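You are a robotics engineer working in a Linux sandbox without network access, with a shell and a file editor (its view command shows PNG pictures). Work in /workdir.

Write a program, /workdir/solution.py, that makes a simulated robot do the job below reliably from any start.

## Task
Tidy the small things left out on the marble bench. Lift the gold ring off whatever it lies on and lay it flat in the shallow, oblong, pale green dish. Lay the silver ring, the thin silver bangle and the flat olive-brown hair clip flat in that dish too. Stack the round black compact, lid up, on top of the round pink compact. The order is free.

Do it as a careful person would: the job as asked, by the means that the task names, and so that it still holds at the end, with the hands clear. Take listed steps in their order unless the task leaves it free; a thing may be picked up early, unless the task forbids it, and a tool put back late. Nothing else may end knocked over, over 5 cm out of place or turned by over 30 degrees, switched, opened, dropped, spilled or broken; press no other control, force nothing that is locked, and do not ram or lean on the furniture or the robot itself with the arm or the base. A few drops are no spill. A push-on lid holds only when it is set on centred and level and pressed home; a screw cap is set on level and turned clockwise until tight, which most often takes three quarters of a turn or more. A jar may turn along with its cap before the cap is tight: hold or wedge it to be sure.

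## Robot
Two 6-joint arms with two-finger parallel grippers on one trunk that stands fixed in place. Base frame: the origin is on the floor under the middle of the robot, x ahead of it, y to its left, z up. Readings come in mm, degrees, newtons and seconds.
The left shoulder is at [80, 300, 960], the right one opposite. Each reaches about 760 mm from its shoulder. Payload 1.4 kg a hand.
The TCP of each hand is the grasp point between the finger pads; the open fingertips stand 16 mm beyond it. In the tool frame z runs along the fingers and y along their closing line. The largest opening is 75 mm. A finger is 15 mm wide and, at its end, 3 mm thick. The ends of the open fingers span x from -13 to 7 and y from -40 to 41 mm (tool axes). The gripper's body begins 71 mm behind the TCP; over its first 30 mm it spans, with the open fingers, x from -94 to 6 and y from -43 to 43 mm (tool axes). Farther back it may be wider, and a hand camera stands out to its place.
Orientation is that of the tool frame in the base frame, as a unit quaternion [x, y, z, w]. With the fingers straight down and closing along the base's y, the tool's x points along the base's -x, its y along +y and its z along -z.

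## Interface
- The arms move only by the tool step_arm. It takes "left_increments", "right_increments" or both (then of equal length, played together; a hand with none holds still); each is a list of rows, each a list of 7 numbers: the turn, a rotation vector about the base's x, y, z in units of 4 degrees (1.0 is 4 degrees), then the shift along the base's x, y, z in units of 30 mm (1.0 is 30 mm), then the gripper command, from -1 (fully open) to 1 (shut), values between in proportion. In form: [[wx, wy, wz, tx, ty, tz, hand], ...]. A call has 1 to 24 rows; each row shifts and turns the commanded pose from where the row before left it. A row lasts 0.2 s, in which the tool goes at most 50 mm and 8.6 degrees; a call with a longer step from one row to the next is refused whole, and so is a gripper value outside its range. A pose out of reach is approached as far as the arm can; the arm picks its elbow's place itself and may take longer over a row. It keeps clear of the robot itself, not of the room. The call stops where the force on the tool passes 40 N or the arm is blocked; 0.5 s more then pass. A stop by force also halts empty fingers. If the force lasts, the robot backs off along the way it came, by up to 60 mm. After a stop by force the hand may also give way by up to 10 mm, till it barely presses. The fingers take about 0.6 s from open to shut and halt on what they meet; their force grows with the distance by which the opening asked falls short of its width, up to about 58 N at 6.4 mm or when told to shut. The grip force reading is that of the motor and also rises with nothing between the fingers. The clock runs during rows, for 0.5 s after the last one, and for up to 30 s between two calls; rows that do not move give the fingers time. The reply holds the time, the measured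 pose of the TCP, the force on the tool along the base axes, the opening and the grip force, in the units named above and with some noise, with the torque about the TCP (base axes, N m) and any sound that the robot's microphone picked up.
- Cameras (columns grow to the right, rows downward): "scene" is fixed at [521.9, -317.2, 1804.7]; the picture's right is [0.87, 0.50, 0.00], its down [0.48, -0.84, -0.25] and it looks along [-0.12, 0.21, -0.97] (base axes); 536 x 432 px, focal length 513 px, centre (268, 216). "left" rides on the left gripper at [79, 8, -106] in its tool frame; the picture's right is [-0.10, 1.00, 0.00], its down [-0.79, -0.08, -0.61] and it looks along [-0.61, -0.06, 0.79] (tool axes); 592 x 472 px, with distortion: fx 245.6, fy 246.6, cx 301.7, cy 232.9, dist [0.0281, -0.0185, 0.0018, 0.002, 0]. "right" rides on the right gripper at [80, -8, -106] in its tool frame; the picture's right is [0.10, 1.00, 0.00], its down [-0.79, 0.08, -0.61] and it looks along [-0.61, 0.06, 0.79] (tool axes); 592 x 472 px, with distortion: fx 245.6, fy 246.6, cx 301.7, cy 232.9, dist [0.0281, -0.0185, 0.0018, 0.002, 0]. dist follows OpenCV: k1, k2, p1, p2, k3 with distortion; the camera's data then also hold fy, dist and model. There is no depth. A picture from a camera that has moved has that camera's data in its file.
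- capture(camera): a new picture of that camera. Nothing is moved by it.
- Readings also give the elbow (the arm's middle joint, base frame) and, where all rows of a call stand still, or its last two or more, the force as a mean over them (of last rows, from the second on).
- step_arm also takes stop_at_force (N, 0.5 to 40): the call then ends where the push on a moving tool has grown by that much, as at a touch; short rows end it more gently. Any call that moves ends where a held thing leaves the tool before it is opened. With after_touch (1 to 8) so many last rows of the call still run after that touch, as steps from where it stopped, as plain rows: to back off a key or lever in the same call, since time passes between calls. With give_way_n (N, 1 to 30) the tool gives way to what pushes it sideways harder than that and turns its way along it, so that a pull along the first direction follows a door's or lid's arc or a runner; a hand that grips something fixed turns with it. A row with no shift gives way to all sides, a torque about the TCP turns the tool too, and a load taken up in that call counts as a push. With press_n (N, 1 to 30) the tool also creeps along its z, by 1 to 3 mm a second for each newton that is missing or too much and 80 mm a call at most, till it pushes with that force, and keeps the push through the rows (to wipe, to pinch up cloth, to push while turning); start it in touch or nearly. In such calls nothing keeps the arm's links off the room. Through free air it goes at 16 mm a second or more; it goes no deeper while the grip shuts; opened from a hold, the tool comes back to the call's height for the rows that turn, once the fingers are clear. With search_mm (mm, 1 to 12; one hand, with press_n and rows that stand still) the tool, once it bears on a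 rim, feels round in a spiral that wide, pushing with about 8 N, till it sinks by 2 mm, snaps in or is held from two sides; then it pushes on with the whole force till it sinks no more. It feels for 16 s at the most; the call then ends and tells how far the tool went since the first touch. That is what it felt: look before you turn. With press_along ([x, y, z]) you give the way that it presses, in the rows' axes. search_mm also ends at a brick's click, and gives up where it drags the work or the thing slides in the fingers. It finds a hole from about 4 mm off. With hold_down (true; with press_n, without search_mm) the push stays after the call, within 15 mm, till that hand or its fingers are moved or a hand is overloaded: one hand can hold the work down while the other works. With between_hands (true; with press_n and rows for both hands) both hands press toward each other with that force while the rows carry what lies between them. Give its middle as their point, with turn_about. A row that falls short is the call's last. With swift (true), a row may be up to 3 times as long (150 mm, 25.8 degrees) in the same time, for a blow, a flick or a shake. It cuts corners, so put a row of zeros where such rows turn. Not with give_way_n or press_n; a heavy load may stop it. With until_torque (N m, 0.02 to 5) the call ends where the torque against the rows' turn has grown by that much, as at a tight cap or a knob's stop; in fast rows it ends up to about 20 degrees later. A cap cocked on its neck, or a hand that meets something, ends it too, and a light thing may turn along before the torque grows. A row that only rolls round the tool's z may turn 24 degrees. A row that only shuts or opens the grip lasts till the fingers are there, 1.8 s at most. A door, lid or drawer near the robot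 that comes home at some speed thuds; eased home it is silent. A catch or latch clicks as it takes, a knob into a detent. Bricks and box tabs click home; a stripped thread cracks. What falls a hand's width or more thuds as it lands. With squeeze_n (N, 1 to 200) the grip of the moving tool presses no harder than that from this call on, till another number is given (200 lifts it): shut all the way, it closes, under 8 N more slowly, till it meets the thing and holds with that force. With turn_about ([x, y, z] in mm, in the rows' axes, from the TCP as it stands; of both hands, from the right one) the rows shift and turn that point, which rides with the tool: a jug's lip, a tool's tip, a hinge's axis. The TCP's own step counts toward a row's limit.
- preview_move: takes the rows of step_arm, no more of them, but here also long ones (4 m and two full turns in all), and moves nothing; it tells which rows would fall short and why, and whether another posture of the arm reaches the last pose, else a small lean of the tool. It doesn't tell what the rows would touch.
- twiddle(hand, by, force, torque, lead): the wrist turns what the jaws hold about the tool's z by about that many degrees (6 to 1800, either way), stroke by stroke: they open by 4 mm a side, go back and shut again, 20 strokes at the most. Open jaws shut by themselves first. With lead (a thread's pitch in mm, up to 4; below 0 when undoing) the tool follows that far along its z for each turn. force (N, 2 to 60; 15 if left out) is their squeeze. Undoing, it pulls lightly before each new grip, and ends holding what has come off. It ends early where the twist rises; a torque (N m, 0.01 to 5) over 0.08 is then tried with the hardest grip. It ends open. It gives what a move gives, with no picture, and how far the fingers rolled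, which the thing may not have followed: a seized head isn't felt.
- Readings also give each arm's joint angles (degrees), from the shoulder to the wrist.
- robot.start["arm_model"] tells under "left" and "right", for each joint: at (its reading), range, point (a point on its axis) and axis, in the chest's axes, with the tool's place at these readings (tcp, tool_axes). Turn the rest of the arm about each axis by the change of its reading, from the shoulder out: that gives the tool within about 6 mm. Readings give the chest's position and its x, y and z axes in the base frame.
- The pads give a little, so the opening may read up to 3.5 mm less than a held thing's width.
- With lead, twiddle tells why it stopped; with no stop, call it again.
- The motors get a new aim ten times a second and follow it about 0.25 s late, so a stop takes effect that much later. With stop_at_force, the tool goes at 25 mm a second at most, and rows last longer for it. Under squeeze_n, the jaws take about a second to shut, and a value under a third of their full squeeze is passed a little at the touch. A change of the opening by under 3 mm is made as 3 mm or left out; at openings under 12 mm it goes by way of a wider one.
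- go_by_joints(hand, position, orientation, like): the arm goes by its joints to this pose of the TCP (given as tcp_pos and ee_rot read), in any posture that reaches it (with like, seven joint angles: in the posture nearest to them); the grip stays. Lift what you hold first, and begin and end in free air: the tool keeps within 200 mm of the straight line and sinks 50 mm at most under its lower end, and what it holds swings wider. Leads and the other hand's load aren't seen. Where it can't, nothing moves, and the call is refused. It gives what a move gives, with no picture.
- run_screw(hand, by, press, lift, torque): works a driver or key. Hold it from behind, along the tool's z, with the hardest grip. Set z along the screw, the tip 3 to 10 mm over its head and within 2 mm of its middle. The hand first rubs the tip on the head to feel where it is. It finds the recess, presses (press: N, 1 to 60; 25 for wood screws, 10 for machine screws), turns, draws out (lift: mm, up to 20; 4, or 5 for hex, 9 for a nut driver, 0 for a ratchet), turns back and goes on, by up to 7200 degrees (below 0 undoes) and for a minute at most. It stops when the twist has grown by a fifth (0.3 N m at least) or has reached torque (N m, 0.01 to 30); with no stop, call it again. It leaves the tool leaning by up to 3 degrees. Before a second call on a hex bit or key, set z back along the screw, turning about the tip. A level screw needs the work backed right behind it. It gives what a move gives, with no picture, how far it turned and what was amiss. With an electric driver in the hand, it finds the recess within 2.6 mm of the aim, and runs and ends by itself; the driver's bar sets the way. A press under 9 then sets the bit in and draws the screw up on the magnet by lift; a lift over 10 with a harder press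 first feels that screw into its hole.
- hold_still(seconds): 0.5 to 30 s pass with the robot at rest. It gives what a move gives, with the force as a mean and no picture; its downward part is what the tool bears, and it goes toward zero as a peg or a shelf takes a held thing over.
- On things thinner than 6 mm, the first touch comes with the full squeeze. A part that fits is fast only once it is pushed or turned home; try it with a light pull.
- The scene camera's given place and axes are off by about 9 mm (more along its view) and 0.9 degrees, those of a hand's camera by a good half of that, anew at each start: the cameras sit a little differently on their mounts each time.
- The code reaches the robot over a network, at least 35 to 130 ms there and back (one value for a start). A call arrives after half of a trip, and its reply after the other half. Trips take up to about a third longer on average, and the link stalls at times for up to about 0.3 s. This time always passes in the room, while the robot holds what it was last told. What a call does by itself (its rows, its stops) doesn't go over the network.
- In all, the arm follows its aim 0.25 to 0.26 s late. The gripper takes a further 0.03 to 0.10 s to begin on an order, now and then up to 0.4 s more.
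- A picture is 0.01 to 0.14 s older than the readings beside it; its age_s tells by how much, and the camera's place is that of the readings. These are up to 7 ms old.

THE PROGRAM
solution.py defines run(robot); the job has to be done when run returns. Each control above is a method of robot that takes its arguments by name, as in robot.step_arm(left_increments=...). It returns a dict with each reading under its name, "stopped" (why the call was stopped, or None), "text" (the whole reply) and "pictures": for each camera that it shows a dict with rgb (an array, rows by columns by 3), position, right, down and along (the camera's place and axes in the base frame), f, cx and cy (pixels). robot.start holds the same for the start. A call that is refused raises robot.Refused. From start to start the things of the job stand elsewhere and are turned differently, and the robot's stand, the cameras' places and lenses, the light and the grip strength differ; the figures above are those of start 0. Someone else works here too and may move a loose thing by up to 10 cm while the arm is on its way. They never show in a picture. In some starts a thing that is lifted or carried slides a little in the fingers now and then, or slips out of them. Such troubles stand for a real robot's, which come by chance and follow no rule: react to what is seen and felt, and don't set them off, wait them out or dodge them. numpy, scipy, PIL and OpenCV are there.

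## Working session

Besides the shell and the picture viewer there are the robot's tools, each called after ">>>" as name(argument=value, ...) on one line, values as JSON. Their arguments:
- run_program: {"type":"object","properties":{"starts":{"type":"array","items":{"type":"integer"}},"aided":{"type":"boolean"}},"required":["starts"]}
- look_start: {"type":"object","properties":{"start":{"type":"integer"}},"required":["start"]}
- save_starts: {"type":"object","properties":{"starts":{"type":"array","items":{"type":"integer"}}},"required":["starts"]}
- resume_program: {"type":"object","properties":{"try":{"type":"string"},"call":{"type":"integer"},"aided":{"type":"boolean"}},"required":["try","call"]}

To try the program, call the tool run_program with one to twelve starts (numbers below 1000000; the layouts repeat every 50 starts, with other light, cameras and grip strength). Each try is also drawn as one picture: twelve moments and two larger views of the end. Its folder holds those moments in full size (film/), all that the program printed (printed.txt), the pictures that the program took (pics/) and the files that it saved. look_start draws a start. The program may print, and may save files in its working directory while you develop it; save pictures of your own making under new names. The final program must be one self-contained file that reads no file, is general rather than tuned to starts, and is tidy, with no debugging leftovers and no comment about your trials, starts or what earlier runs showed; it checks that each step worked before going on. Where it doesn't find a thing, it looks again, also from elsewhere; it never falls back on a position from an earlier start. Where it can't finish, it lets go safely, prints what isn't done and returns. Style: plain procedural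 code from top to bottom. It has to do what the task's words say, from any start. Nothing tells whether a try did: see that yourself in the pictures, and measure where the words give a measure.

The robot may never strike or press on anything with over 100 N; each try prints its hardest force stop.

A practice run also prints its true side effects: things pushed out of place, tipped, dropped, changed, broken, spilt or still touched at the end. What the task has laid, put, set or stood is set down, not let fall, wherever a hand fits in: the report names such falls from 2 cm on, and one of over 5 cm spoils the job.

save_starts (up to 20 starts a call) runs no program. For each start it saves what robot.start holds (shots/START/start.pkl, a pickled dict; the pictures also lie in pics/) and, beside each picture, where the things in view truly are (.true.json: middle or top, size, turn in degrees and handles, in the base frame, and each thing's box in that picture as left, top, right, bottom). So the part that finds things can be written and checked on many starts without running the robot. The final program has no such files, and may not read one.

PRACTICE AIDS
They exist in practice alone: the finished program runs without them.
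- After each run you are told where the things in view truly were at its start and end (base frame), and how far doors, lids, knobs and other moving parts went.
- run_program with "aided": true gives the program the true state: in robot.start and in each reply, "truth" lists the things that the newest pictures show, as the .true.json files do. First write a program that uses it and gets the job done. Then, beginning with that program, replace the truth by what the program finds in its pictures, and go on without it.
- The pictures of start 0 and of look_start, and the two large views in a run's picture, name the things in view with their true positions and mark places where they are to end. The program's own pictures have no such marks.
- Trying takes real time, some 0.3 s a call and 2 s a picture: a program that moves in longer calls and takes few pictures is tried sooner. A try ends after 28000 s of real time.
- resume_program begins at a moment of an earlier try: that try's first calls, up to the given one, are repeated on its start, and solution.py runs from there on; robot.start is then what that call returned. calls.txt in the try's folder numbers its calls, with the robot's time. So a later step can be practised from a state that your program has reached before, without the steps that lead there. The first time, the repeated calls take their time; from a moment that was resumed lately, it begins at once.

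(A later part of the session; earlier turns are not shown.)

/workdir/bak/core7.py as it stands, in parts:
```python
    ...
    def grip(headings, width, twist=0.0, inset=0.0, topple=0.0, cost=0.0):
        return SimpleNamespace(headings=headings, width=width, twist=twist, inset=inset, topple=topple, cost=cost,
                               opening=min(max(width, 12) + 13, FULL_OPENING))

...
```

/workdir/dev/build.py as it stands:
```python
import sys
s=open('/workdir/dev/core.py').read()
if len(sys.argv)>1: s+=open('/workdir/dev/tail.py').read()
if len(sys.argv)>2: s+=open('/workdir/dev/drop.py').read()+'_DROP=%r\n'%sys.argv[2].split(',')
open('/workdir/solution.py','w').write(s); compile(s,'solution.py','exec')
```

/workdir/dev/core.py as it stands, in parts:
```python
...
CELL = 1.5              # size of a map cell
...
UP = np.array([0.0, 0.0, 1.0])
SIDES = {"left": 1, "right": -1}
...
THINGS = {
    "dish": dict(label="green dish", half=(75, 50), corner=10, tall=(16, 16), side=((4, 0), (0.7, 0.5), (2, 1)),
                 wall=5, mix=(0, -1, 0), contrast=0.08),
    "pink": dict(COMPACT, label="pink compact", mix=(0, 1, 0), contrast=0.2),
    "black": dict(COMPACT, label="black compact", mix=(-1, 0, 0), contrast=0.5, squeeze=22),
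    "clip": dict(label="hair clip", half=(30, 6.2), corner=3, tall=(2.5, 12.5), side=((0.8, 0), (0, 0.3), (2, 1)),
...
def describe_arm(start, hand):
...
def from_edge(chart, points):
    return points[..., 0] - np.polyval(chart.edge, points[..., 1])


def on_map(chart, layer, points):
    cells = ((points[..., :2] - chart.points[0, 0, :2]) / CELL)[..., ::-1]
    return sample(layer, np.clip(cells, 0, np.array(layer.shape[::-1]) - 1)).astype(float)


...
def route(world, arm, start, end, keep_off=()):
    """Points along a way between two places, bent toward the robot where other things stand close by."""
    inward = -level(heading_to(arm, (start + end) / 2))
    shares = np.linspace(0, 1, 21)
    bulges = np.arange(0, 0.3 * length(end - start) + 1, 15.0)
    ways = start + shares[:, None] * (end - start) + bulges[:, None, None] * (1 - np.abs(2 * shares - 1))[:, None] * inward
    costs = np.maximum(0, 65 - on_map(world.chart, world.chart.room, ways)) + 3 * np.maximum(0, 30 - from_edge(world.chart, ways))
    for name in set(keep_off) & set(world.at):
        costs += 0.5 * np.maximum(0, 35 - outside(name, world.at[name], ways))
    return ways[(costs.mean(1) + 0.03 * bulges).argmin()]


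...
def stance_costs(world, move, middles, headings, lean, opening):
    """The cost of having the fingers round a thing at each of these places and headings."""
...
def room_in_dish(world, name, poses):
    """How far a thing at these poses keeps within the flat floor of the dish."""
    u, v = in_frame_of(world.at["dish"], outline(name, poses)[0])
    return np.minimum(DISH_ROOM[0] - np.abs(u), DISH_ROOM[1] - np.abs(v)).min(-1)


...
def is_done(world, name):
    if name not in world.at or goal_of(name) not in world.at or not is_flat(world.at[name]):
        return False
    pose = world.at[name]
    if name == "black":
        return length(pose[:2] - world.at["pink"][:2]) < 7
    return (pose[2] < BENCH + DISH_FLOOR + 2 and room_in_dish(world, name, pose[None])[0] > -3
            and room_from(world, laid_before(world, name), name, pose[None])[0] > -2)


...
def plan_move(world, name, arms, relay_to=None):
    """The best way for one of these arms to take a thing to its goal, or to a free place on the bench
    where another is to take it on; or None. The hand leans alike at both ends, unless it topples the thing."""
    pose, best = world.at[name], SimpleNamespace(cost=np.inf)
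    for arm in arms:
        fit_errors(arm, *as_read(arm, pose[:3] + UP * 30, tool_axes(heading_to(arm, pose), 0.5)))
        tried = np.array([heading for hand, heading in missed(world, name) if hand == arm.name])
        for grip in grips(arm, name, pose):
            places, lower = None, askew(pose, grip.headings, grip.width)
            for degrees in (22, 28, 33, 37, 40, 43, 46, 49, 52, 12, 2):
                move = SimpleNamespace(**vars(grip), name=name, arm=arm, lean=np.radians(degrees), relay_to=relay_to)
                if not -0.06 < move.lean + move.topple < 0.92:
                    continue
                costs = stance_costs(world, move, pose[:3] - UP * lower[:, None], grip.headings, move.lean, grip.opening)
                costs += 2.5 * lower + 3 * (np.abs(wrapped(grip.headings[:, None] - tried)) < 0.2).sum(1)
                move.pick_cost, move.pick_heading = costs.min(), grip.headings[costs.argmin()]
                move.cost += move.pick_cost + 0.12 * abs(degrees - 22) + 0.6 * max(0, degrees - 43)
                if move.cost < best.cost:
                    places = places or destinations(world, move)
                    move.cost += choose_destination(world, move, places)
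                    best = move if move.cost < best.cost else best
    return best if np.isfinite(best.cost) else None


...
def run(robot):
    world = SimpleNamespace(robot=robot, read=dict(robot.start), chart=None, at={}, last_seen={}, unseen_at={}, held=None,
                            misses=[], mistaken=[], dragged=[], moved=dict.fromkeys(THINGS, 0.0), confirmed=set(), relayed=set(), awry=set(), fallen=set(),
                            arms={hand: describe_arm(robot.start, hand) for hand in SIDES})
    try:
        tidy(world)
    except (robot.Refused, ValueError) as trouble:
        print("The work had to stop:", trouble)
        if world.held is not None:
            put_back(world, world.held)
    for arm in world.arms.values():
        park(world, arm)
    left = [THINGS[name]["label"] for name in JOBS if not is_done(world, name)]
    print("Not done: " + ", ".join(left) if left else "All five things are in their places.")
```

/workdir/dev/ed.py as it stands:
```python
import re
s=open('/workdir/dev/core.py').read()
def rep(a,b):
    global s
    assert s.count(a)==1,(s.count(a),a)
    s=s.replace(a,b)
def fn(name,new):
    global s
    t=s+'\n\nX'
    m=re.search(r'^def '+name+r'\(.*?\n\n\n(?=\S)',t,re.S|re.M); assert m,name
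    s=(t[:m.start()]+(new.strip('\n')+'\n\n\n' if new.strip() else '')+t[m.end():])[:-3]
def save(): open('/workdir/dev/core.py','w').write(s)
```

View /workdir/v/a.png

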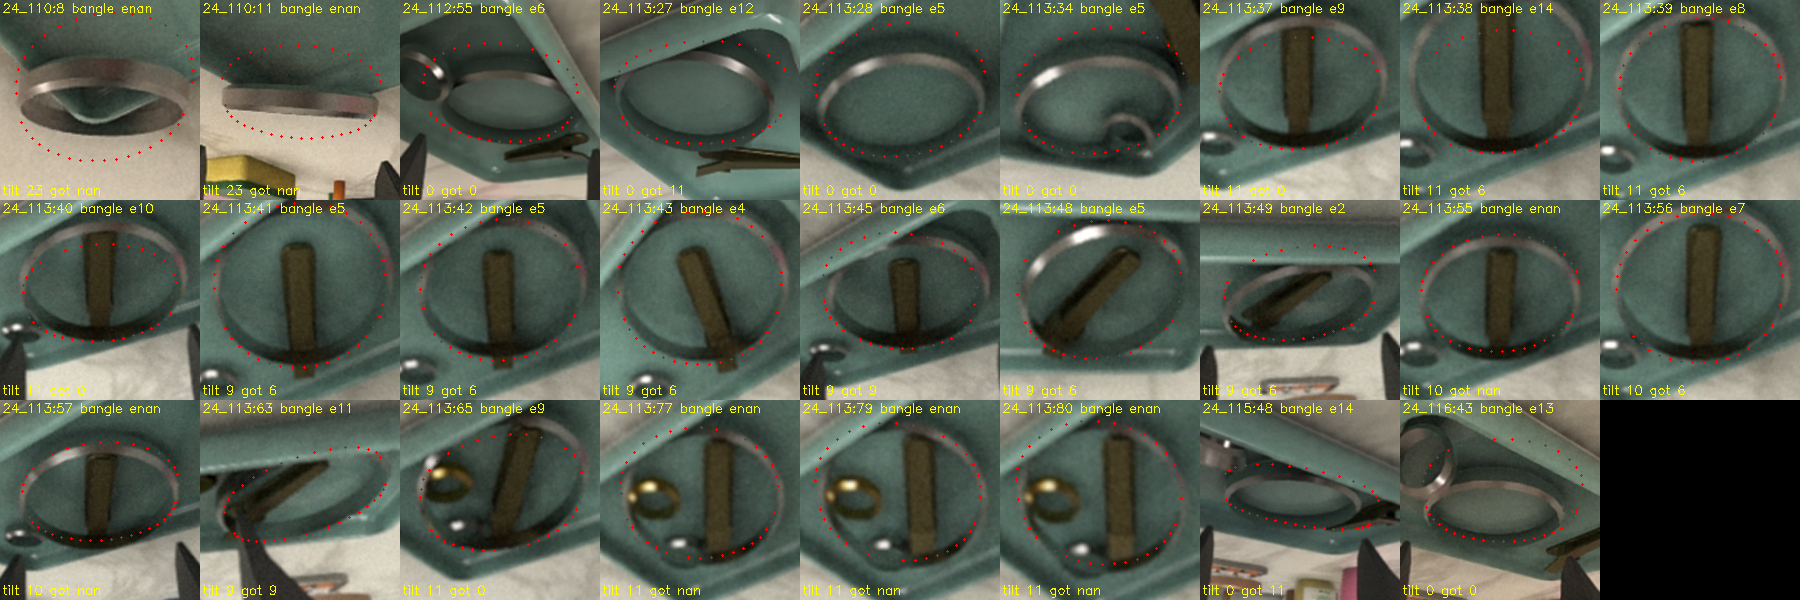

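```bash
cd /workdir/dev; cat > p.py <<'E'
from ed import *
rep('room_in_dish(world, name, pose[None])[0] > -3','room_in_dish(world, name, pose[None])[0] > -5')
rep('''    ways = start + shares[:, None] * (end - start) + bulges[:, None, None] * (1 - np.abs(2 * shares - 1))[:, None] * inward
    costs = np.maximum(0, 65 - on_map(world.chart, world.chart.room, ways)) + 3 * np.maximum(0, 30 - from_edge(world.chart, ways))
''','''    bends = np.multiply.outer(bulges, 1 - np.abs(2 * shares - 1))
    ways = start + shares[:, None] * (end - start) + bends[..., None] * inward
    costs = (np.maximum(0, 65 - on_map(world.chart, world.chart.room, ways))
             + 3 * np.maximum(0, 30 - from_edge(world.chart, ways)))
''')
rep('''                costs = stance_costs(world, move, pose[:3] - UP * lower[:, None], grip.headings, move.lean, grip.opening)
''','''                middles = pose[:3] - UP * lower[:, None]
                costs = stance_costs(world, move, middles, grip.headings, move.lean, grip.opening)
''')
rep('''    world = SimpleNamespace(robot=robot, read=dict(robot.start), chart=None, at={}, last_seen={}, unseen_at={}, held=None,
                            misses=[], mistaken=[], dragged=[], moved=dict.fromkeys(THINGS, 0.0), confirmed=set(), relayed=set(), awry=set(), fallen=set(),
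                            arms={hand: describe_arm(robot.start, hand) for hand in SIDES})
''','''    world = SimpleNamespace(
        robot=robot, read=dict(robot.start), arms={hand: describe_arm(robot.start, hand) for hand in SIDES},
        chart=None,                         # the map of the bench top
        at={},                              # each thing's pose, where that is known
        confirmed=set(),                    # things that a hand camera has seen at that pose
        last_seen={}, unseen_at={},         # where things were before they were lost, and where they did not show
        mistaken=[],                        # places that the scene picture gave wrongly
        moved=dict.fromkeys(THINGS, 0.0),   # when each thing was last lifted
        held=None,                          # the move whose thing is in the hand
        awry=set(), fallen=set(),           # things that may lean on others, and things that slipped out
        misses=[], dragged=[], relayed=set())   # failed grips, drags, and things set down on the way
''')
save()
E
python3 p.py; cd ..; awk 'length>120{print FILENAME": "FNR}' dev/core.py; cat dev/drop.py; python3 dev/build.py dev bangle,clip,black
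```

```text
# ---- dev stress test: open the fingers once per thing on the way
_follow=follow; _dropped={}
def follow(world,arm,way,axes,step,spare=0.0):
    m=world.held
    if m is None or _dropped.get(m.name,0)>=_DROP.count(m.name) or m.relay_to is not None or length(way[-1]-way[0])<40: return _follow(world,arm,way,axes,step,spare)
    _dropped[m.name]=_dropped.get(m.name,0)+1
    rng=np.random.default_rng(int(abs(way[0,0])*1000)); goal=goal_of(m.name); r=THINGS[m.name]['half'][0]
    fine=np.array([np.interp(np.linspace(0,20,200),np.arange(21),way[:,k]) for k in range(3)]).T
    g=outside(goal,world.at[goal],fine); want=rng.uniform(-.7*r-4,.7*r-2) if m.name!='black' else rng.uniform(-10,28)
    if is_ring(m.name) and rng.random()<.4 and is_done(world,'bangle'): g=outside('bangle',world.at['bangle'],fine); want=rng.uniform(-7,5)
    i=np.argmax(g<want) if (g<want).any() else 190
    if _dropped[m.name]<_DROP.count(m.name): i=int(rng.uniform(.1,.6)*i)
    a0=hand_now(world,arm)[1]; _follow(world,arm,np.linspace(way[0],fine[i],21),turn(turn_of(axes@a0.T)*i/200)@a0,step,spare)
    arm.opening=min(75.,m.width+rng.uniform(4,10)); d=(fine[min(i+5,199)]-fine[max(i-5,0)]); d=unit(d)*rng.uniform(0,5)
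    send(world,arm,np.tile(d,(2,1)),np.zeros((2,3))); world.read.update(world.robot.hold_still(seconds=1)); world.robot.capture(camera='scene')
    _log('!! DROPPED',m.name,'gap %.0f'%want,_tr(m.name)); return False
_run2=run
def run(robot):
    _dropped.clear(); _run2(robot)
```

>>> run_program(starts=[110,111,112,113,115,117,118,103], aided=true)

```text
start 110: the program ran to its end; ended at 697 s after 429 calls; force stops 0; side effects: none; picture: runs/025_start110/film.png
truly, at the start (base frame, mm): gold ring middle [400.0, -20.0, 871.0], turned -90.0 degrees; jewellery dish top [515.0, -80.0, 854.0], turned -90.0 degrees; silver ring middle [366.0, -184.0, 853.0], turned 174.0 degrees; bangle middle [617.0, -220.0, 854.0], turned 92.0 degrees; hair clip middle [451.0, 198.0, 854.0], turned 25.0 degrees; powder compact middle [435.0, 110.0, 855.0], turned -81.0 degrees; powder compact middle [400.0, -20.0, 855.0], turned -90.0 degrees; compact lid middle [400.0, -20.0, 865.0], turned to -0.0 degrees (shut 0.0, open 115.0); compact lid middle [435.0, 110.0, 865.0], turned to -0.0 degrees (shut 0.0, open 115.0); hair clip jaw middle [453.0, 199.0, 857.0], turned to -0.0 degrees (shut 0.0, open 28.0); jewellery dish middle [515.0, -80.0, 858.0], turned -90.0 degrees; mixing cup middle [650.0, 120.0, 885.0], turned -90.0 degrees; travel bottle cap middle [660.0, 230.0, 968.0], turned -80.0 degrees; sponge middle [670.0, -310.0, 866.0]; travel bottle middle [660.0, 230.0, 911.0], turned -80.0 degrees
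truly, at the end (base frame, mm): gold ring middle [537.0, -59.0, 857.0], turned -115.0 degrees; jewellery dish top [516.0, -80.0, 854.0], turned -90.0 degrees; silver ring middle [517.0, -113.0, 857.0], turned 173.0 degrees; bangle middle [512.0, -110.0, 858.0], turned -138.0 degrees; hair clip middle [516.0, -25.0, 858.0], turned 3.0 degrees; powder compact middle [399.0, -20.0, 873.0], turned -133.0 degrees; powder compact middle [401.0, -19.0, 855.0], turned -90.0 degrees
truly, parts that move: compact lid turns from 0 (shut) to 115 (open) degrees: -0 at the start, -0 to -0 on the way, -0 at the end; compact lid turns from 0 (shut) to 115 (open) degrees: -0 at the start, -0 to -0 on the way, -0 at the end; hair clip jaw turns from 0 (shut) to 28 (open) degrees: -0 at the start, -0 to -0 on the way, -0 at the end; Sunday lid turns from 0 (shut) to 120 (open) degrees: -0 at the start, -0 to -0 on the way, -0 at the end; Saturday lid turns from 0 (shut) to 120 (open) degrees: -0 at the start, -0 to -0 on the way, -0 at the end; hand wash bottle pump slides from 0 (shut) to 12 (open) mm: -0 at the start, -0 to -0 on the way, -0 at the end; electric toothbrush button slides from 0 (shut) to 2 (open) mm: -0 at the start, -0 to -0 on the way, -0 at the end; Friday lid turns from 0 (shut) to 120 (open) degrees: -0 at the start, -0 to -0 on the way, -0 at the end
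All five things are in their places.

start 111: the program ran to its end; ended at 477 s after 306 calls; force stops 0; side effects: none; picture: runs/025_start111/film.png
truly, at the start (base frame, mm): gold ring middle [450.0, 30.0, 871.0], turned -90.0 degrees; jewellery dish top [565.0, -30.0, 854.0], turned -90.0 degrees; silver ring middle [407.0, -143.0, 853.0], turned 74.0 degrees; bangle middle [573.0, -335.0, 854.0], turned 173.0 degrees; hair clip middle [550.0, 82.0, 854.0], turned 3.0 degrees; powder compact middle [515.0, 268.0, 855.0], turned -18.0 degrees; powder compact middle [450.0, 30.0, 855.0], turned -90.0 degrees; compact lid middle [450.0, 30.0, 865.0], turned to -0.0 degrees (shut 0.0, open 115.0); hair clip jaw middle [553.0, 82.0, 857.0], turned to -0.0 degrees (shut 0.0, open 28.0); compact lid middle [515.0, 268.0, 865.0], turned to -0.0 degrees (shut 0.0, open 115.0); jewellery dish middle [565.0, -30.0, 858.0], turned -90.0 degrees
truly, at the end (base frame, mm): gold ring middle [592.0, -14.0, 857.0], turned -83.0 degrees; jewellery dish top [566.0, -30.0, 854.0], turned -90.0 degrees; silver ring middle [568.0, -56.0, 857.0], turned 75.0 degrees; bangle middle [565.0, -55.0, 858.0], turned 175.0 degrees; hair clip middle [565.0, 16.0, 858.0], turned 1.0 degrees; powder compact middle [450.0, 29.0, 873.0], turned -75.0 degrees; powder compact middle [451.0, 31.0, 855.0], turned -90.0 degrees
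truly, parts that move: compact lid turns from 0 (shut) to 115 (open) degrees: -0 at the start, -0 to -0 on the way, -0 at the end; hair clip jaw turns from 0 (shut) to 28 (open) degrees: -0 at the start, -0 to -0 on the way, -0 at the end; compact lid turns from 0 (shut) to 115 (open) degrees: -0 at the start, -0 to -0 on the way, -0 at the end; compact lid turns from 0 (shut) to 115 (open) degrees: -0 at the start, -0 to -0 on the way, -0 at the end; hand wash bottle pump slides from 0 (shut) to 12 (open) mm: -0 at the start, -0 to -0 on the way, -0 at the end; Sunday lid turns from 0 (shut) to 120 (open) degrees: -0 at the start, -0 to -0 on the way, -0 at the end; Saturday lid turns from 0 (shut) to 120 (open) degrees: -0 at the start, -0 to -0 on the way, -0 at the end; Friday lid turns from 0 (shut) to 120 (open) degrees: -0 at the start, -0 to -0 on the way, -0 at the end
All five things are in their places.

start 112: the program ran to its end; ended at 524 s after 332 calls; force stops 0; side effects: hair clip was let fall 3 cm into its place; picture: runs/025_start112/film.png
truly, at the start (base frame, mm): gold ring middle [450.0, 30.0, 871.0], turned -90.0 degrees; jewellery dish top [565.0, -30.0, 854.0], turned -90.0 degrees; silver ring middle [568.0, -139.0, 853.0], turned -115.0 degrees; bangle middle [537.0, -317.0, 854.0], turned -29.0 degrees; hair clip middle [452.0, 233.0, 854.0], turned -92.0 degrees; powder compact middle [454.0, 134.0, 855.0], turned 66.0 degrees; powder compact middle [450.0, 30.0, 855.0], turned -90.0 degrees; compact lid middle [454.0, 134.0, 865.0], turned to -0.0 degrees (shut 0.0, open 115.0); compact lid middle [450.0, 30.0, 865.0], turned to -0.0 degrees (shut 0.0, open 115.0); hair clip jaw middle [452.0, 230.0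, 857.0], turned to -0.0 degrees (shut 0.0, open 28.0); jewellery dish middle [565.0, -30.0, 858.0], turned -90.0 degrees
truly, at the end (base frame, mm): gold ring middle [567.0, 3.0, 857.0], turned -92.0 degrees; jewellery dish top [570.0, -37.0, 854.0], turned -93.0 degrees; silver ring middle [566.0, -55.0, 857.0], turned -107.0 degrees; bangle middle [569.0, -57.0, 858.0], turned -12.0 degrees; hair clip middle [525.0, 50.0, 856.0], turned 19.0 degrees; powder compact middle [452.0, 24.0, 873.0], turned 132.0 degrees; powder compact middle [453.0, 26.0, 855.0], turned -88.0 degrees
truly, parts that move: compact lid turns from 0 (shut) to 115 (open) degrees: -0 at the start, -0 to -0 on the way, -0 at the end; compact lid turns from 0 (shut) to 115 (open) degrees: -0 at the start, -0 to -0 on the way, -0 at the end; hair clip jaw turns from 0 (shut) to 28 (open) degrees: -0 at the start, -0 to -0 on the way, -0 at the end; Sunday lid turns from 0 (shut) to 120 (open) degrees: -0 at the start, -0 to -0 on the way, -0 at the end; hand wash bottle pump slides from 0 (shut) to 12 (open) mm: -0 at the start, -0 to -0 on the way, -0 at the end; Saturday lid turns from 0 (shut) to 120 (open) degrees: -0 at the start, -0 to -0 on the way, -0 at the end; Friday lid turns from 0 (shut) to 120 (open) degrees: -0 at the start, -0 to -0 on the way, -0 at the end; Thursday lid turns from 0 (shut) to 120 (open) degrees: -0 at the start, -0 to -0 on the way, -0 at the end
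Not done: hair clip

start 113: the program ran to its end; ended at 552 s after 362 calls; force stops 0; side effects: none; picture: runs/025_start113/film.png
truly, at the start (base frame, mm): gold ring middle [450.0, 80.0, 871.0], turned -90.0 degrees; jewellery dish top [565.0, 20.0, 854.0], turned -90.0 degrees; silver ring middle [524.0, -139.0, 853.0], turned -90.0 degrees; bangle middle [601.0, -195.0, 854.0], turned 145.0 degrees; hair clip middle [473.0, 264.0, 854.0], turned 70.0 degrees; powder compact middle [555.0, 225.0, 855.0], turned 168.0 degrees; powder compact middle [450.0, 80.0, 855.0], turned -90.0 degrees; compact lid middle [450.0, 80.0, 865.0], turned to -0.0 degrees (shut 0.0, open 115.0); hair clip jaw middle [474.0, 266.0, 857.0], turned to -0.0 degrees (shut 0.0, open 28.0); sponge middle [720.0, -210.0, 866.0]; compact lid middle [555.0, 225.0, 865.0], turned to -0.0 degrees (shut 0.0, open 115.0); jewellery dish middle [565.0, 20.0, 858.0], turned -90.0 degrees; dental drawer middle [567.0, -565.0, 697.0], slid to 0.0 (shut 0.0, open 336.0); face cloth middle [757.0, -392.0, 853.0], its own corners [[658.0, -288.0, 853.0], [652.0, -486.0, 853.0], [851.0, -492.0, 853.0], [857.0, -295.0, 853.0]], 100% lying open
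truly, at the end (base frame, mm): gold ring middle [594.0, -18.0, 857.0], turned -97.0 degrees; jewellery dish top [576.0, 8.0, 854.0], turned -93.0 degrees; silver ring middle [563.0, 35.0, 857.0], turned -83.0 degrees; bangle middle [569.0, 38.0, 858.0], turned 140.0 degrees; hair clip middle [570.0, -41.0, 858.0], turned -18.0 degrees; powder compact middle [450.0, 83.0, 873.0], turned 145.0 degrees; powder compact middle [451.0, 81.0, 855.0], turned -89.0 degrees
truly, parts that move: compact lid turns from 0 (shut) to 115 (open) degrees: -0 at the start, -0 to -0 on the way, -0 at the end; hair clip jaw turns from 0 (shut) to 28 (open) degrees: -0 at the start, -0 to -0 on the way, -0 at the end; compact lid turns from 0 (shut) to 115 (open) degrees: -0 at the start, -0 to -0 on the way, -0 at the end; dental drawer slides from 0 (shut) to 336 (open) mm: 0 at the start, 0 to 0 on the way, 0 at the end; Sunday lid turns from 0 (shut) to 120 (open) degrees: -0 at the start, -0 to -0 on the way, -0 at the end; compact lid turns from 0 (shut) to 115 (open) degrees: -0 at the start, -0 to -0 on the way, -0 at the end; Saturday lid turns from 0 (shut) to 120 (open) degrees: -0 at the start, -0 to -0 on the way, -0 at the end; Friday lid turns from 0 (shut) to 120 (open) degrees: -0 at the start, -0 to -0 on the way, -0 at the end
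All five things are in their places.

start 115: the program ran to its end; ended at 438 s after 275 calls; force stops 0; side effects: hair clip was let fall 2 cm into its place; picture: runs/025_start115/film.png
truly, at the start (base frame, mm): gold ring middle [450.0, 30.0, 871.0], turned -90.0 degrees; jewellery dish top [565.0, -30.0, 854.0], turned -90.0 degrees; silver ring middle [399.0, -127.0, 853.0], turned -91.0 degrees; bangle middle [535.0, -257.0, 854.0], turned 5.0 degrees; hair clip middle [465.0, 250.0, 854.0], turned 90.0 degrees; powder compact middle [543.0, 234.0, 855.0], turned 45.0 degrees; powder compact middle [450.0, 30.0, 855.0], turned -90.0 degrees; compact lid middle [450.0, 30.0, 865.0], turned to -0.0 degrees (shut 0.0, open 115.0); hair clip jaw middle [465.0, 253.0, 857.0], turned to -0.0 degrees (shut 0.0, open 28.0); jewellery dish middle [565.0, -30.0, 858.0], turned -90.0 degrees; compact lid middle [543.0, 234.0, 865.0], turned to -0.0 degrees (shut 0.0, open 115.0)
truly, at the end (base frame, mm): gold ring middle [546.0, -3.0, 857.0], turned -117.0 degrees; jewellery dish top [565.0, -29.0, 854.0], turned -90.0 degrees; silver ring middle [557.0, -57.0, 857.0], turned -91.0 degrees; bangle middle [560.0, -56.0, 858.0], turned 62.0 degrees; hair clip middle [558.0, 29.0, 858.0], turned 174.0 degrees; powder compact middle [452.0, 28.0, 873.0], turned -14.0 degrees; powder compact middle [453.0, 30.0, 855.0], turned -90.0 degrees
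truly, parts that move: compact lid turns from 0 (shut) to 115 (open) degrees: -0 at the start, -0 to -0 on the way, -0 at the end; hair clip jaw turns from 0 (shut) to 28 (open) degrees: -0 at the start, -0 to -0 on the way, -0 at the end; compact lid turns from 0 (shut) to 115 (open) degrees: -0 at the start, -0 to -0 on the way, -0 at the end; compact lid turns from 0 (shut) to 115 (open) degrees: -0 at the start, -0 to -0 on the way, -0 at the end; Sunday lid turns from 0 (shut) to 120 (open) degrees: -0 at the start, -0 to -0 on the way, -0 at the end; hand wash bottle pump slides from 0 (shut) to 12 (open) mm: -0 at the start, -0 to -0 on the way, -0 at the end; electric toothbrush button slides from 0 (shut) to 2 (open) mm: -0 at the start, -0 to -0 on the way, -0 at the end; Saturday lid turns from 0 (shut) to 120 (open) degrees: -0 at the start, -0 to -0 on the way, -0 at the end
All five things are in their places.

start 117: the program ran to its end; ended at 86 s after 41 calls; force stops 0; side effects: none; picture: runs/025_start117/film.png
truly, at the start (base frame, mm): gold ring middle [450.0, 30.0, 871.0], turned -90.0 degrees; jewellery dish top [565.0, -30.0, 854.0], turned -90.0 degrees; silver ring middle [412.0, -58.0, 853.0], turned -102.0 degrees; bangle middle [544.0, -169.0, 854.0], turned 157.0 degrees; hair clip middle [557.0, 89.0, 854.0], turned 180.0 degrees; powder compact middle [507.0, 243.0, 855.0], turned -123.0 degrees; powder compact middle [450.0, 30.0, 855.0], turned -90.0 degrees; compact lid middle [450.0, 30.0, 865.0], turned to -0.0 degrees (shut 0.0, open 115.0); compact lid middle [507.0, 243.0, 865.0], turned to -0.0 degrees (shut 0.0, open 115.0); hair clip jaw middle [554.0, 89.0, 857.0], turned to -0.0 degrees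 (shut 0.0, open 28.0); jewellery dish middle [565.0, -30.0, 858.0], turned -90.0 degrees
truly, at the end (base frame, mm): gold ring middle [450.0, 30.0, 871.0], turned -90.0 degrees; jewellery dish top [565.0, -30.0, 854.0], turned -90.0 degrees; silver ring middle [412.0, -58.0, 853.0], turned -102.0 degrees; bangle middle [544.0, -169.0, 854.0], turned 157.0 degrees; hair clip middle [557.0, 89.0, 854.0], turned 180.0 degrees; powder compact middle [507.0, 243.0, 855.0], turned -123.0 degrees; powder compact middle [450.0, 30.0, 855.0], turned -90.0 degrees; compact lid middle [507.0, 243.0, 865.0], turned to -0.0 degrees (shut 0.0, open 115.0)
truly, parts that move: compact lid turns from 0 (shut) to 115 (open) degrees: -0 at the start, -0 to -0 on the way, -0 at the end; compact lid turns from 0 (shut) to 115 (open) degrees: -0 at the start, -0 to -0 on the way, -0 at the end; hair clip jaw turns from 0 (shut) to 28 (open) degrees: -0 at the start, -0 to -0 on the way, -0 at the end; Sunday lid turns from 0 (shut) to 120 (open) degrees: -0 at the start, -0 to -0 on the way, -0 at the end; compact lid turns from 0 (shut) to 115 (open) degrees: -0 at the start, -0 to -0 on the way, -0 at the end; hand wash bottle pump slides from 0 (shut) to 12 (open) mm: -0 at the start, -0 to -0 on the way, -0 at the end; Saturday lid turns from 0 (shut) to 120 (open) degrees: -0 at the start, -0 to -0 on the way, -0 at the end; Friday lid turns from 0 (shut) to 120 (open) degrees: -0 at the start, -0 to -0 on the way, -0 at the end
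solution.py:927: RuntimeWarning: overflow encountered in multiply
  chart.room = cv2.distanceTransform(1 - clutter, cv2.DIST_L2, 5) * np.float32(CELL)
Not done: bangle, hair clip, silver ring, gold ring, black compact

start 118: the program ran to its end; ended at 502 s after 306 calls; force stops 0; side effects: none; picture: runs/025_start118/film.png
truly, at the start (base frame, mm): gold ring middle [400.0, 30.0, 871.0], turned -90.0 degrees; jewellery dish top [515.0, -30.0, 854.0], turned -90.0 degrees; silver ring middle [368.0, -88.0, 853.0], turned 39.0 degrees; bangle middle [472.0, -309.0, 854.0], turned -174.0 degrees; hair clip middle [357.0, 146.0, 854.0], turned -29.0 degrees; powder compact middle [463.0, 221.0, 855.0], turned 57.0 degrees; powder compact middle [400.0, 30.0, 855.0], turned -90.0 degrees; compact lid middle [463.0, 221.0, 865.0], turned to -0.0 degrees (shut 0.0, open 115.0); hair clip jaw middle [359.0, 145.0, 857.0], turned to -0.0 degrees (shut 0.0, open 28.0); compact lid middle [400.0, 30.0, 865.0], turned to -0.0 degrees (shut 0.0, open 115.0); jewellery dish middle [515.0, -30.0, 858.0], turned -90.0 degrees; travel bottle cap middle [660.0, 280.0, 968.0], turned -80.0 degrees; Sunday lid middle [447.0, 596.0, 876.0], turned to -0.0 degrees (shut 0.0, open 120.0); travel bottle middle [660.0, 280.0, 911.0], turned -80.0 degrees; Saturday lid middle [447.0, 631.0, 876.0], turned to -0.0 degrees (shut 0.0, open 120.0); mixing cup middle [650.0, 170.0, 885.0], turned -90.0 degrees
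truly, at the end (base frame, mm): gold ring middle [538.0, -6.0, 857.0], turned -85.0 degrees; jewellery dish top [516.0, -29.0, 854.0], turned -90.0 degrees; silver ring middle [518.0, -57.0, 857.0], turned 33.0 degrees; bangle middle [514.0, -54.0, 858.0], turned -100.0 degrees; hair clip middle [507.0, 21.0, 858.0], turned 0.0 degrees; powder compact middle [398.0, 32.0, 873.0], turned 5.0 degrees; powder compact middle [400.0, 32.0, 855.0], turned -90.0 degrees
truly, parts that move: compact lid turns from 0 (shut) to 115 (open) degrees: -0 at the start, -0 to -0 on the way, -0 at the end; hair clip jaw turns from 0 (shut) to 28 (open) degrees: -0 at the start, -0 to -0 on the way, -0 at the end; compact lid turns from 0 (shut) to 115 (open) degrees: -0 at the start, -0 to -0 on the way, -0 at the end; Sunday lid turns from 0 (shut) to 120 (open) degrees: -0 at the start, -0 to -0 on the way, -0 at the end; Saturday lid turns from 0 (shut) to 120 (open) degrees: -0 at the start, -0 to -0 on the way, -0 at the end; compact lid turns from 0 (shut) to 115 (open) degrees: -0 at the start, -0 to -0 on the way, -0 at the end; Friday lid turns from 0 (shut) to 120 (open) degrees: -0 at the start, -0 to -0 on the way, -0 at the end; Thursday lid turns from 0 (shut) to 120 (open) degrees: -0 at the start, -0 to -0 on the way, -0 at the end
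All five things are in their places.

start 103: the program ran to its end; ended at 759 s after 474 calls; force stops 0; side effects: none; picture: runs/025_start103/film.png
truly, at the start (base frame, mm): gold ring middle [450.0, 30.0, 871.0], turned -90.0 degrees; jewellery dish top [565.0, -30.0, 854.0], turned -90.0 degrees; silver ring middle [465.0, -221.0, 853.0], turned -159.0 degrees; bangle middle [446.0, -138.0, 854.0], turned -149.0 degrees; hair clip middle [466.0, 253.0, 854.0], turned -127.0 degrees; powder compact middle [599.0, 190.0, 855.0], turned -119.0 degrees; powder compact middle [450.0, 30.0, 855.0], turned -90.0 degrees; compact lid middle [450.0, 30.0, 865.0], turned to -0.0 degrees (shut 0.0, open 115.0); hair clip jaw middle [464.0, 251.0, 857.0], turned to -0.0 degrees (shut 0.0, open 28.0); jewellery dish middle [565.0, -30.0, 858.0], turned -90.0 degrees; sponge middle [720.0, -260.0, 866.0]; face cloth middle [757.0, -442.0, 853.0], its own corners [[658.0, -338.0, 853.0], [652.0, -536.0, 853.0], [851.0, -542.0, 853.0], [857.0, -345.0, 853.0]], 100% lying open; compact lid middle [599.0, 190.0, 865.0], turned to -0.0 degrees (shut 0.0, open 115.0); dental drawer middle [567.0, -615.0, 697.0], slid to 0.0 (shut 0.0, open 336.0); rechargeable battery middle [822.0, -212.0, 875.0], turned 50.0 degrees
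truly, at the end (base frame, mm): gold ring middle [593.0, -2.0, 857.0], turned -94.0 degrees; jewellery dish top [569.0, -26.0, 854.0], turned -90.0 degrees; silver ring middle [568.0, -55.0, 857.0], turned -146.0 degrees; bangle middle [567.0, -52.0, 858.0], turned -137.0 degrees; hair clip middle [565.0, 23.0, 858.0], turned -167.0 degrees; powder compact middle [449.0, 32.0, 873.0], turned -137.0 degrees; powder compact middle [451.0, 33.0, 855.0], turned -89.0 degrees
truly, parts that move: compact lid turns from 0 (shut) to 115 (open) degrees: -0 at the start, -0 to -0 on the way, -0 at the end; hair clip jaw turns from 0 (shut) to 28 (open) degrees: -0 at the start, -0 to -0 on the way, -0 at the end; compact lid turns from 0 (shut) to 115 (open) degrees: -0 at the start, -0 to -0 on the way, -0 at the end; dental drawer slides from 0 (shut) to 336 (open) mm: 0 at the start, 0 to 0 on the way, 0 at the end; compact lid turns from 0 (shut) to 115 (open) degrees: -0 at the start, -0 to -0 on the way, -0 at the end; Sunday lid turns from 0 (shut) to 120 (open) degrees: -0 at the start, -0 to -0 on the way, -0 at the end; Saturday lid turns from 0 (shut) to 120 (open) degrees: -0 at the start, -0 to -0 on the way, -0 at the end; hand wash bottle pump slides from 0 (shut) to 12 (open) mm: -0 at the start, -0 to -0 on the way, -0 at the end
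All five things are in their places.
```

```bash
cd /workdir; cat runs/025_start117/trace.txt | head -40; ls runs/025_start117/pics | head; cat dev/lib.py
```

```text
  7.9 c3   find dish v0 [584.1 -48.6 850.0 89d] (0.98,1.00,1.00) ALL
  7.9 c3   find pink v0 [470.0 13.1 850.0 0d] (0.92,1.00,1.00) ALL
  7.9 c3   find black v0 [530.7 221.9 850.0 0d] (0.93,1.00,1.00) ALL
  7.9 c3   find clip v0 [577.3 69.4 850.0 179d] (0.99,1.00,1.00) ALL
  7.9 c3   find bangle v0 [560.0 -186.8 850.0 0d] (0.98,1.00,1.00) ALL
  7.9 c3   find gold v0 [470.6 13.0 868.0 0d] (0.93,1.00,1.00) ALL
  7.9 c3   find silver v0 [431.2 -73.6 850.0 0d] (0.82,1.00,1.00) ALL
  7.9 c3 SURVEY done: [] missing [] cpu 2.81
 14.9 c4     go z 130.0 elb 58 miss fwd 0.6 side -1.8 up -1.7 F [-8.9, 0.8, -4.5]
 16.0 c6 look 1 l fit 0.97 n 1 tips [530.1 259.5 979.7] roll -0.9 scale -0.005 cpu 2.61
 20.8 c7     go z 130.0 elb 59 miss fwd -2.1 side -1.0 up 0.2 F [0.2, -0.2, -0.3]
 21.9 c9 look 2 l fit 0.93 n 2 tips [473.7 106.1 979.7] roll 0.1 scale -0.007 cpu 0.20
 21.9 c9   find pink v2 [470.4 12.8 850.0 0d] (0.96,1.00,1.00) d [0.4 -0.3]
 21.9 c9   find black v2 [530.9 222.2 850.0 0d] (0.94,1.00,1.00) d [0.2 0.3]
 21.9 c9   find clip v2 [577.3 69.4 850.0 179d] (0.99,1.00,1.00) d [0.0 0.0]
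 21.9 c9   find gold v2 [470.3 13.2 868.0 0d] (1.00,1.00,1.00) d [-0.2 0.2]
 21.9 c9   find silver v2 [431.2 -73.7 850.0 0d] (0.89,1.00,1.00) d [0.0 -0.1]
 21.9 c9 tips left [10.2 -5.6 8.0]
 31.1 c11     go z 130.0 elb 61 miss fwd -0.8 side -1.1 up -1.2 F [-5.5, 0.6, -2.2]
 32.2 c13 look 3 r fit 0.95 n 1 tips [506.8 -289.6 971.7] roll 0.2 scale 0.001 cpu 2.62
 37.2 c14     go z 130.0 elb 61 miss fwd 0.8 side -1.0 up 0.3 F [-6.2, -4.7, -2.9]
 38.3 c16 look 4 r fit 0.94 n 2 tips [465.7 -108.0 978.2] roll 0.2 scale -0.001 cpu 0.16
 38.3 c16   find dish v4 [583.3 -49.8 850.0 89d] (0.98,1.00,1.00) d [-0.8 -1.2]
 38.3 c16   find pink v4 [470.9 12.8 850.0 0d] (0.96,1.00,1.00) d [0.4 0.0]
 38.3 c16   find bangle v4 [560.1 -186.7 850.0 0d] (0.70,1.00,1.00) d [0.1 0.1]
 38.3 c16   find gold v4 [470.8 12.3 868.0 0d] (1.00,1.00,1.00) d [0.4 -0.9]
 38.3 c16   find silver v4 [430.8 -73.2 850.0 0d] (0.75,1.00,1.00) d [-0.4 0.4]
 38.3 c16 tips right [8.6 0.6 6.3]
 38.3 c16 PLAN bangle NONE
 38.3 c16 PLAN clip NONE
 38.3 c16 PLAN silver NONE
 38.3 c16 PLAN gold NONE
 41.8 c17     go z 95.0 elb 52 miss fwd 26.3 side 2.2 up -2.1 F [-6.1, -3.0, -2.4]
 42.8 c19 look 5 r fit 0.94 n 3 tips [537.4 -72.9 947.9] roll -0.3 scale -0.003 cpu 0.15
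 42.8 c19   find dish v5 [582.9 -49.2 850.0 88d] (0.97,1.00,1.00) d [-0.4 0.6]
 44.8 c20     go z 96.5 elb 62 miss fwd -2.6 side 1.9 up 2.7 F [4.3, 3.0, 0.9]
 46.4 c21     go z 95.0 elb 56 miss fwd 1.7 side -0.9 up -2.1 F [0.4, 0.4, 0.1]
 47.5 c23 look 6 r fit 0.91 n 4 tips [450.6 -5.3 945.9] roll -0.2 scale -0.007 cpu 0.21
 47.5 c23   find pink v6 [470.6 13.0 850.0 0d] (0.95,1.00,1.00) d [-0.3 0.2]
 57.2 c25     go z 95.0 elb 66 miss fwd -0.2 side -0.4 up -1.6 F [-4.6, 2.2, -2.3]
000_left.json
000_left.png
000_right.json
000_right.png
000_scene.json
000_scene.png
004_scene.json
004_scene.png
008_left.json
008_left.png
import sys,json,glob; sys.path.insert(0,'/workdir/dev')
from vw import *
import core
def mk(d):
    v=view_of(dict(rgb=d['rgb'],right=d['axes'][:,0],down=d['axes'][:,1],along=d['axes'][:,2],position=d['place'],f=d['focal'][0],fy=d['focal'][1],cx=d['centre'][0]+.5,cy=d['centre'][1]+.5,dist=d['lens']))
    v.close=d['close']; v.free=d['free'].astype(np.float32); return v
def prep(ch,d):
    view=mk(d)
    if not view.close:
        balance(view, ch.points[ch.bare > 0][::9]); return view
    points,_,bare=map_window(ch,view,3); balance(view,points[bare>0])
    view.light = blur(view.tones[..., 0], 0.7)
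    marble = colours(np.dstack([view.light, blur(view.tones[..., 1:], 1.5)]))["marble"].astype(np.uint8)
    view.bare = cv2.erode(cv2.morphologyEx(marble, cv2.MORPH_CLOSE, disc(1)), disc(4)) * view.free
    return view
def jsons(run): return [json.load(open(f)) for f in sorted(glob.glob(f'/workdir/runs/{run}/pics/*.json')) if 'true' not in f and '/000_' not in f]
def crop(d,pose,name,half,s=4,line=False):
    v=SimpleNamespace(**d); c=project(v,np.array(pose[:3])+[0,0,3]); M=np.array([[s,0,half*s-c[0]*s],[0,s,half*s-c[1]*s]],float)
    im=cv2.warpAffine(d['rgb'][:,:,::-1].copy(),M,(int(2*half*s),int(2*half*s)),flags=cv2.INTER_CUBIC)
    if line:
        for q in project(v,silhouette(v,name,np.array(pose)[None])[0][0]): cv2.circle(im,tuple((M@[*q,1]).round().astype(int).tolist()),1,(0,0,255),-1)
    return im
def world_of(ch,at): 
    return SimpleNamespace(chart=ch,at=dict(at),mistaken=[],last_seen={},confirmed=set(),awry=set(),moved=dict.fromkeys(THINGS,0.0))
def dataset(pat='*',close=None):
    for f in sorted(glob.glob(f'/workdir/v/ds/{pat}.pkl')):
        P=pickle.load(open(f,'rb')); ch=make_map(mk({**P['scene'],'free':np.ones_like(P['scene']['free'])}))
        first={}
        for d in P['views']: d['true']={k:np.r_[p,0,0,0][:7] for k,p in d['true'].items()}
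        for d in P['views']: first={**d['true'],**first}
        mark_clutter(world_of(ch,first))
        for d in P['views']:
            if close is None or d['close']==close: yield world_of(ch,d['true']),d
def thumb(d,p,n,top,bot,size=180):
    half=max(12,1.5*THINGS[n]['half'][0]*d['focal'][0]/length(d['place']-p[:3])+4)
    im=cv2.resize(crop(d,p,n,half,size/2/half,False),(size,size))
    cv2.putText(im,top,(2,12),0,.42,(0,255,255)); cv2.putText(im,bot,(2,size-6),0,.45,(0,255,255)); return im
def sheet(ims,N=40,cols=10,path='/workdir/v/a.png'):
    if len(ims)>N: ims=[ims[i] for i in np.linspace(0,len(ims)-1,N).astype(int)]
    if ims: cv2.imwrite(path,mont(ims,min(cols,len(ims))))
```

```bash
cd /workdir/dev; cat > p.py <<'E'
from ed import *
rep('cv2.distanceTransform(1 - clutter, cv2.DIST_L2, 5) * np.float32(CELL)','cv2.distanceTransform(1 - clutter, cv2.DIST_L2, 5).clip(max=200) * np.float32(CELL)')
save()
E
python3 p.py; cd ..; cat dev/ev.sh; dev/ev.sh 025_start112 | cut -c1-190 | head -90
```

```text
#!/bin/bash
# events of a run: dev/ev.sh RUN
grep -E 'PLAN|PICK \w+ False|PUT \w+ False|SEEK|APPROACH|!! [^s]|!! stop|INSPECT|Trace|Error|line [0-9]' runs/$1/trace.txt | sed -E 's/^ *[0-9.]+ //; s/cpu [0-9.]+//; s/ +/ /g; s/([0-9]{2})\.[0-9]+/\1/g; s/ in 0.00//; s/the held thing left.*/slip/; s/stopped in row//' | cut -c1-130
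c16 PLAN bangle right cost 3.90 lean 37 w 66 pick -19 place [550 -68 854 43d] h 43 
c35 !! DROPPED bangle gap 19 T[551, -138, 854] y9 tilt0
c35 PUT bangle False
c40 SEEK bangle [542 -151 850 0d]
c40 PLAN bangle right cost 4.90 lean 37 w 66 pick 62 place [550 -69 854 43d] h 43 
c43 APPROACH failed bangle
c46 SEEK bangle [542 -151 850 0d]
c46 PLAN bangle right cost 4.90 lean 40 w 66 pick 62 place [552 -69 854 43d] h 43 
c73 PLAN clip left cost 8.79 lean 40 w 12 pick 270 place [546 2.3 854 -1d] h -1 
c94 !! DROPPED clip gap -1 T[551, 51, 856] y2 tilt91
c94 PUT clip False
c99 SEEK clip [537 34 850 3d RISE 0.00,0.00 ROLL -90]
c99 PLAN clip left cost 47 lean 49 w 60 pick -87 place [402 212 850 76d] h -14 RELAY TOPPLE -0.8 
c102 APPROACH failed clip
c102 PLAN clip left cost 40 lean 49 w 60 pick 273 place [402 212 850 -104d] h -14 RELAY TOPPLE -0.8 
c105 APPROACH failed clip
c105 PLAN clip left cost 41 lean 49 w 60 pick 272 place [402 212 850 76d] h -14 RELAY TOPPLE -0.8 
c123 PICK clip False 74 z 66
c123 PLAN clip left DRAG cost 7.26 lean 34 pick -9 ([0.0 0.0 7.5],[-4.2 23 0.0]) T[551, 51, 856] y2 tilt91
c126 APPROACH failed clip
c126 PLAN clip left cost 52 lean 49 w 60 pick 274 place [402 212 850 76d] h -14 RELAY TOPPLE -0.8 
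c140 PICK clip False 72 z 66
c140 PLAN clip left cost 54 lean 49 w 60 pick 272 place [402 212 850 76d] h -14 RELAY TOPPLE -0.8 
c143 APPROACH failed clip
c143 PLAN clip left cost 33 lean 49 w 60 pick 636 place [402 212 850 -104d] h -14 RELAY TOPPLE -0.8 
c146 APPROACH failed clip
c146 PLAN clip left cost 57 lean 43 w 60 pick 632 place [438 200 850 45d] h -45 RELAY TOPPLE -0.8 
c160 PICK clip False 72 z 66
c160 PLAN clip left DRAG cost 16 lean 31 pick -10 ([0.0 0.0 7.5],[-4.2 23 0.0]) T[528, 47, 856] y-5 tilt91
c163 APPROACH failed clip
c163 PLAN clip left cost 75 lean 33 w 8.00 pick 716 place [450 -76 850 -14d] h -14 RELAY 
c166 APPROACH failed clip
c166 PLAN clip left cost 72 lean 43 w 8.00 pick 711 place [426 200 850 -15d] h -15 RELAY 
c169 APPROACH failed clip
c169 PLAN clip left cost 50 lean 28 w 8.00 pick 717 place [414 200 850 -16d] h -16 RELAY 
c172 APPROACH failed clip
c172 PLAN clip left cost 70 lean 43 w 8.00 pick 710 place [426 200 850 -15d] h -15 RELAY 
c175 APPROACH failed clip
c175 PLAN silver right cost 2.16 lean 40 w 23 pick 16 place [555 -68 854 25d] h 25 
c206 PLAN gold left cost 2.20 lean 40 w 22 pick -37 place [550 -8.5 854 -41d] h -41 
c237 PLAN black left cost 0.60 lean 22 w 70 pick 4 place [437 12 868 -19d] h -19 
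c240 APPROACH failed black
c243 SEEK black [478 150 850 0d]
c243 PLAN black left cost 0.38 lean 22 w 70 pick -35 place [439 11 868 -19d] h -19 
c261 !! DROPPED black gap 11 T[479, 70, 868] y43 tilt21 T[452, 28, 855] y-90 tilt0
c261 PUT black False
c265 SEEK black [465 51 861 0d RISE -0.17,-0.30 ROLL 0]
c265 PLAN black left cost 19 lean 33 w 70 pick -97 place [414 104 850 -29d] h -29 RELAY 
c294 PLAN black left cost 0.44 lean 22 w 70 pick -29 place [441 8.2 868 -7d] h -7 
c331 INSPECT done: ['bangle', 'silver', 'gold', 'black'] missing []
```

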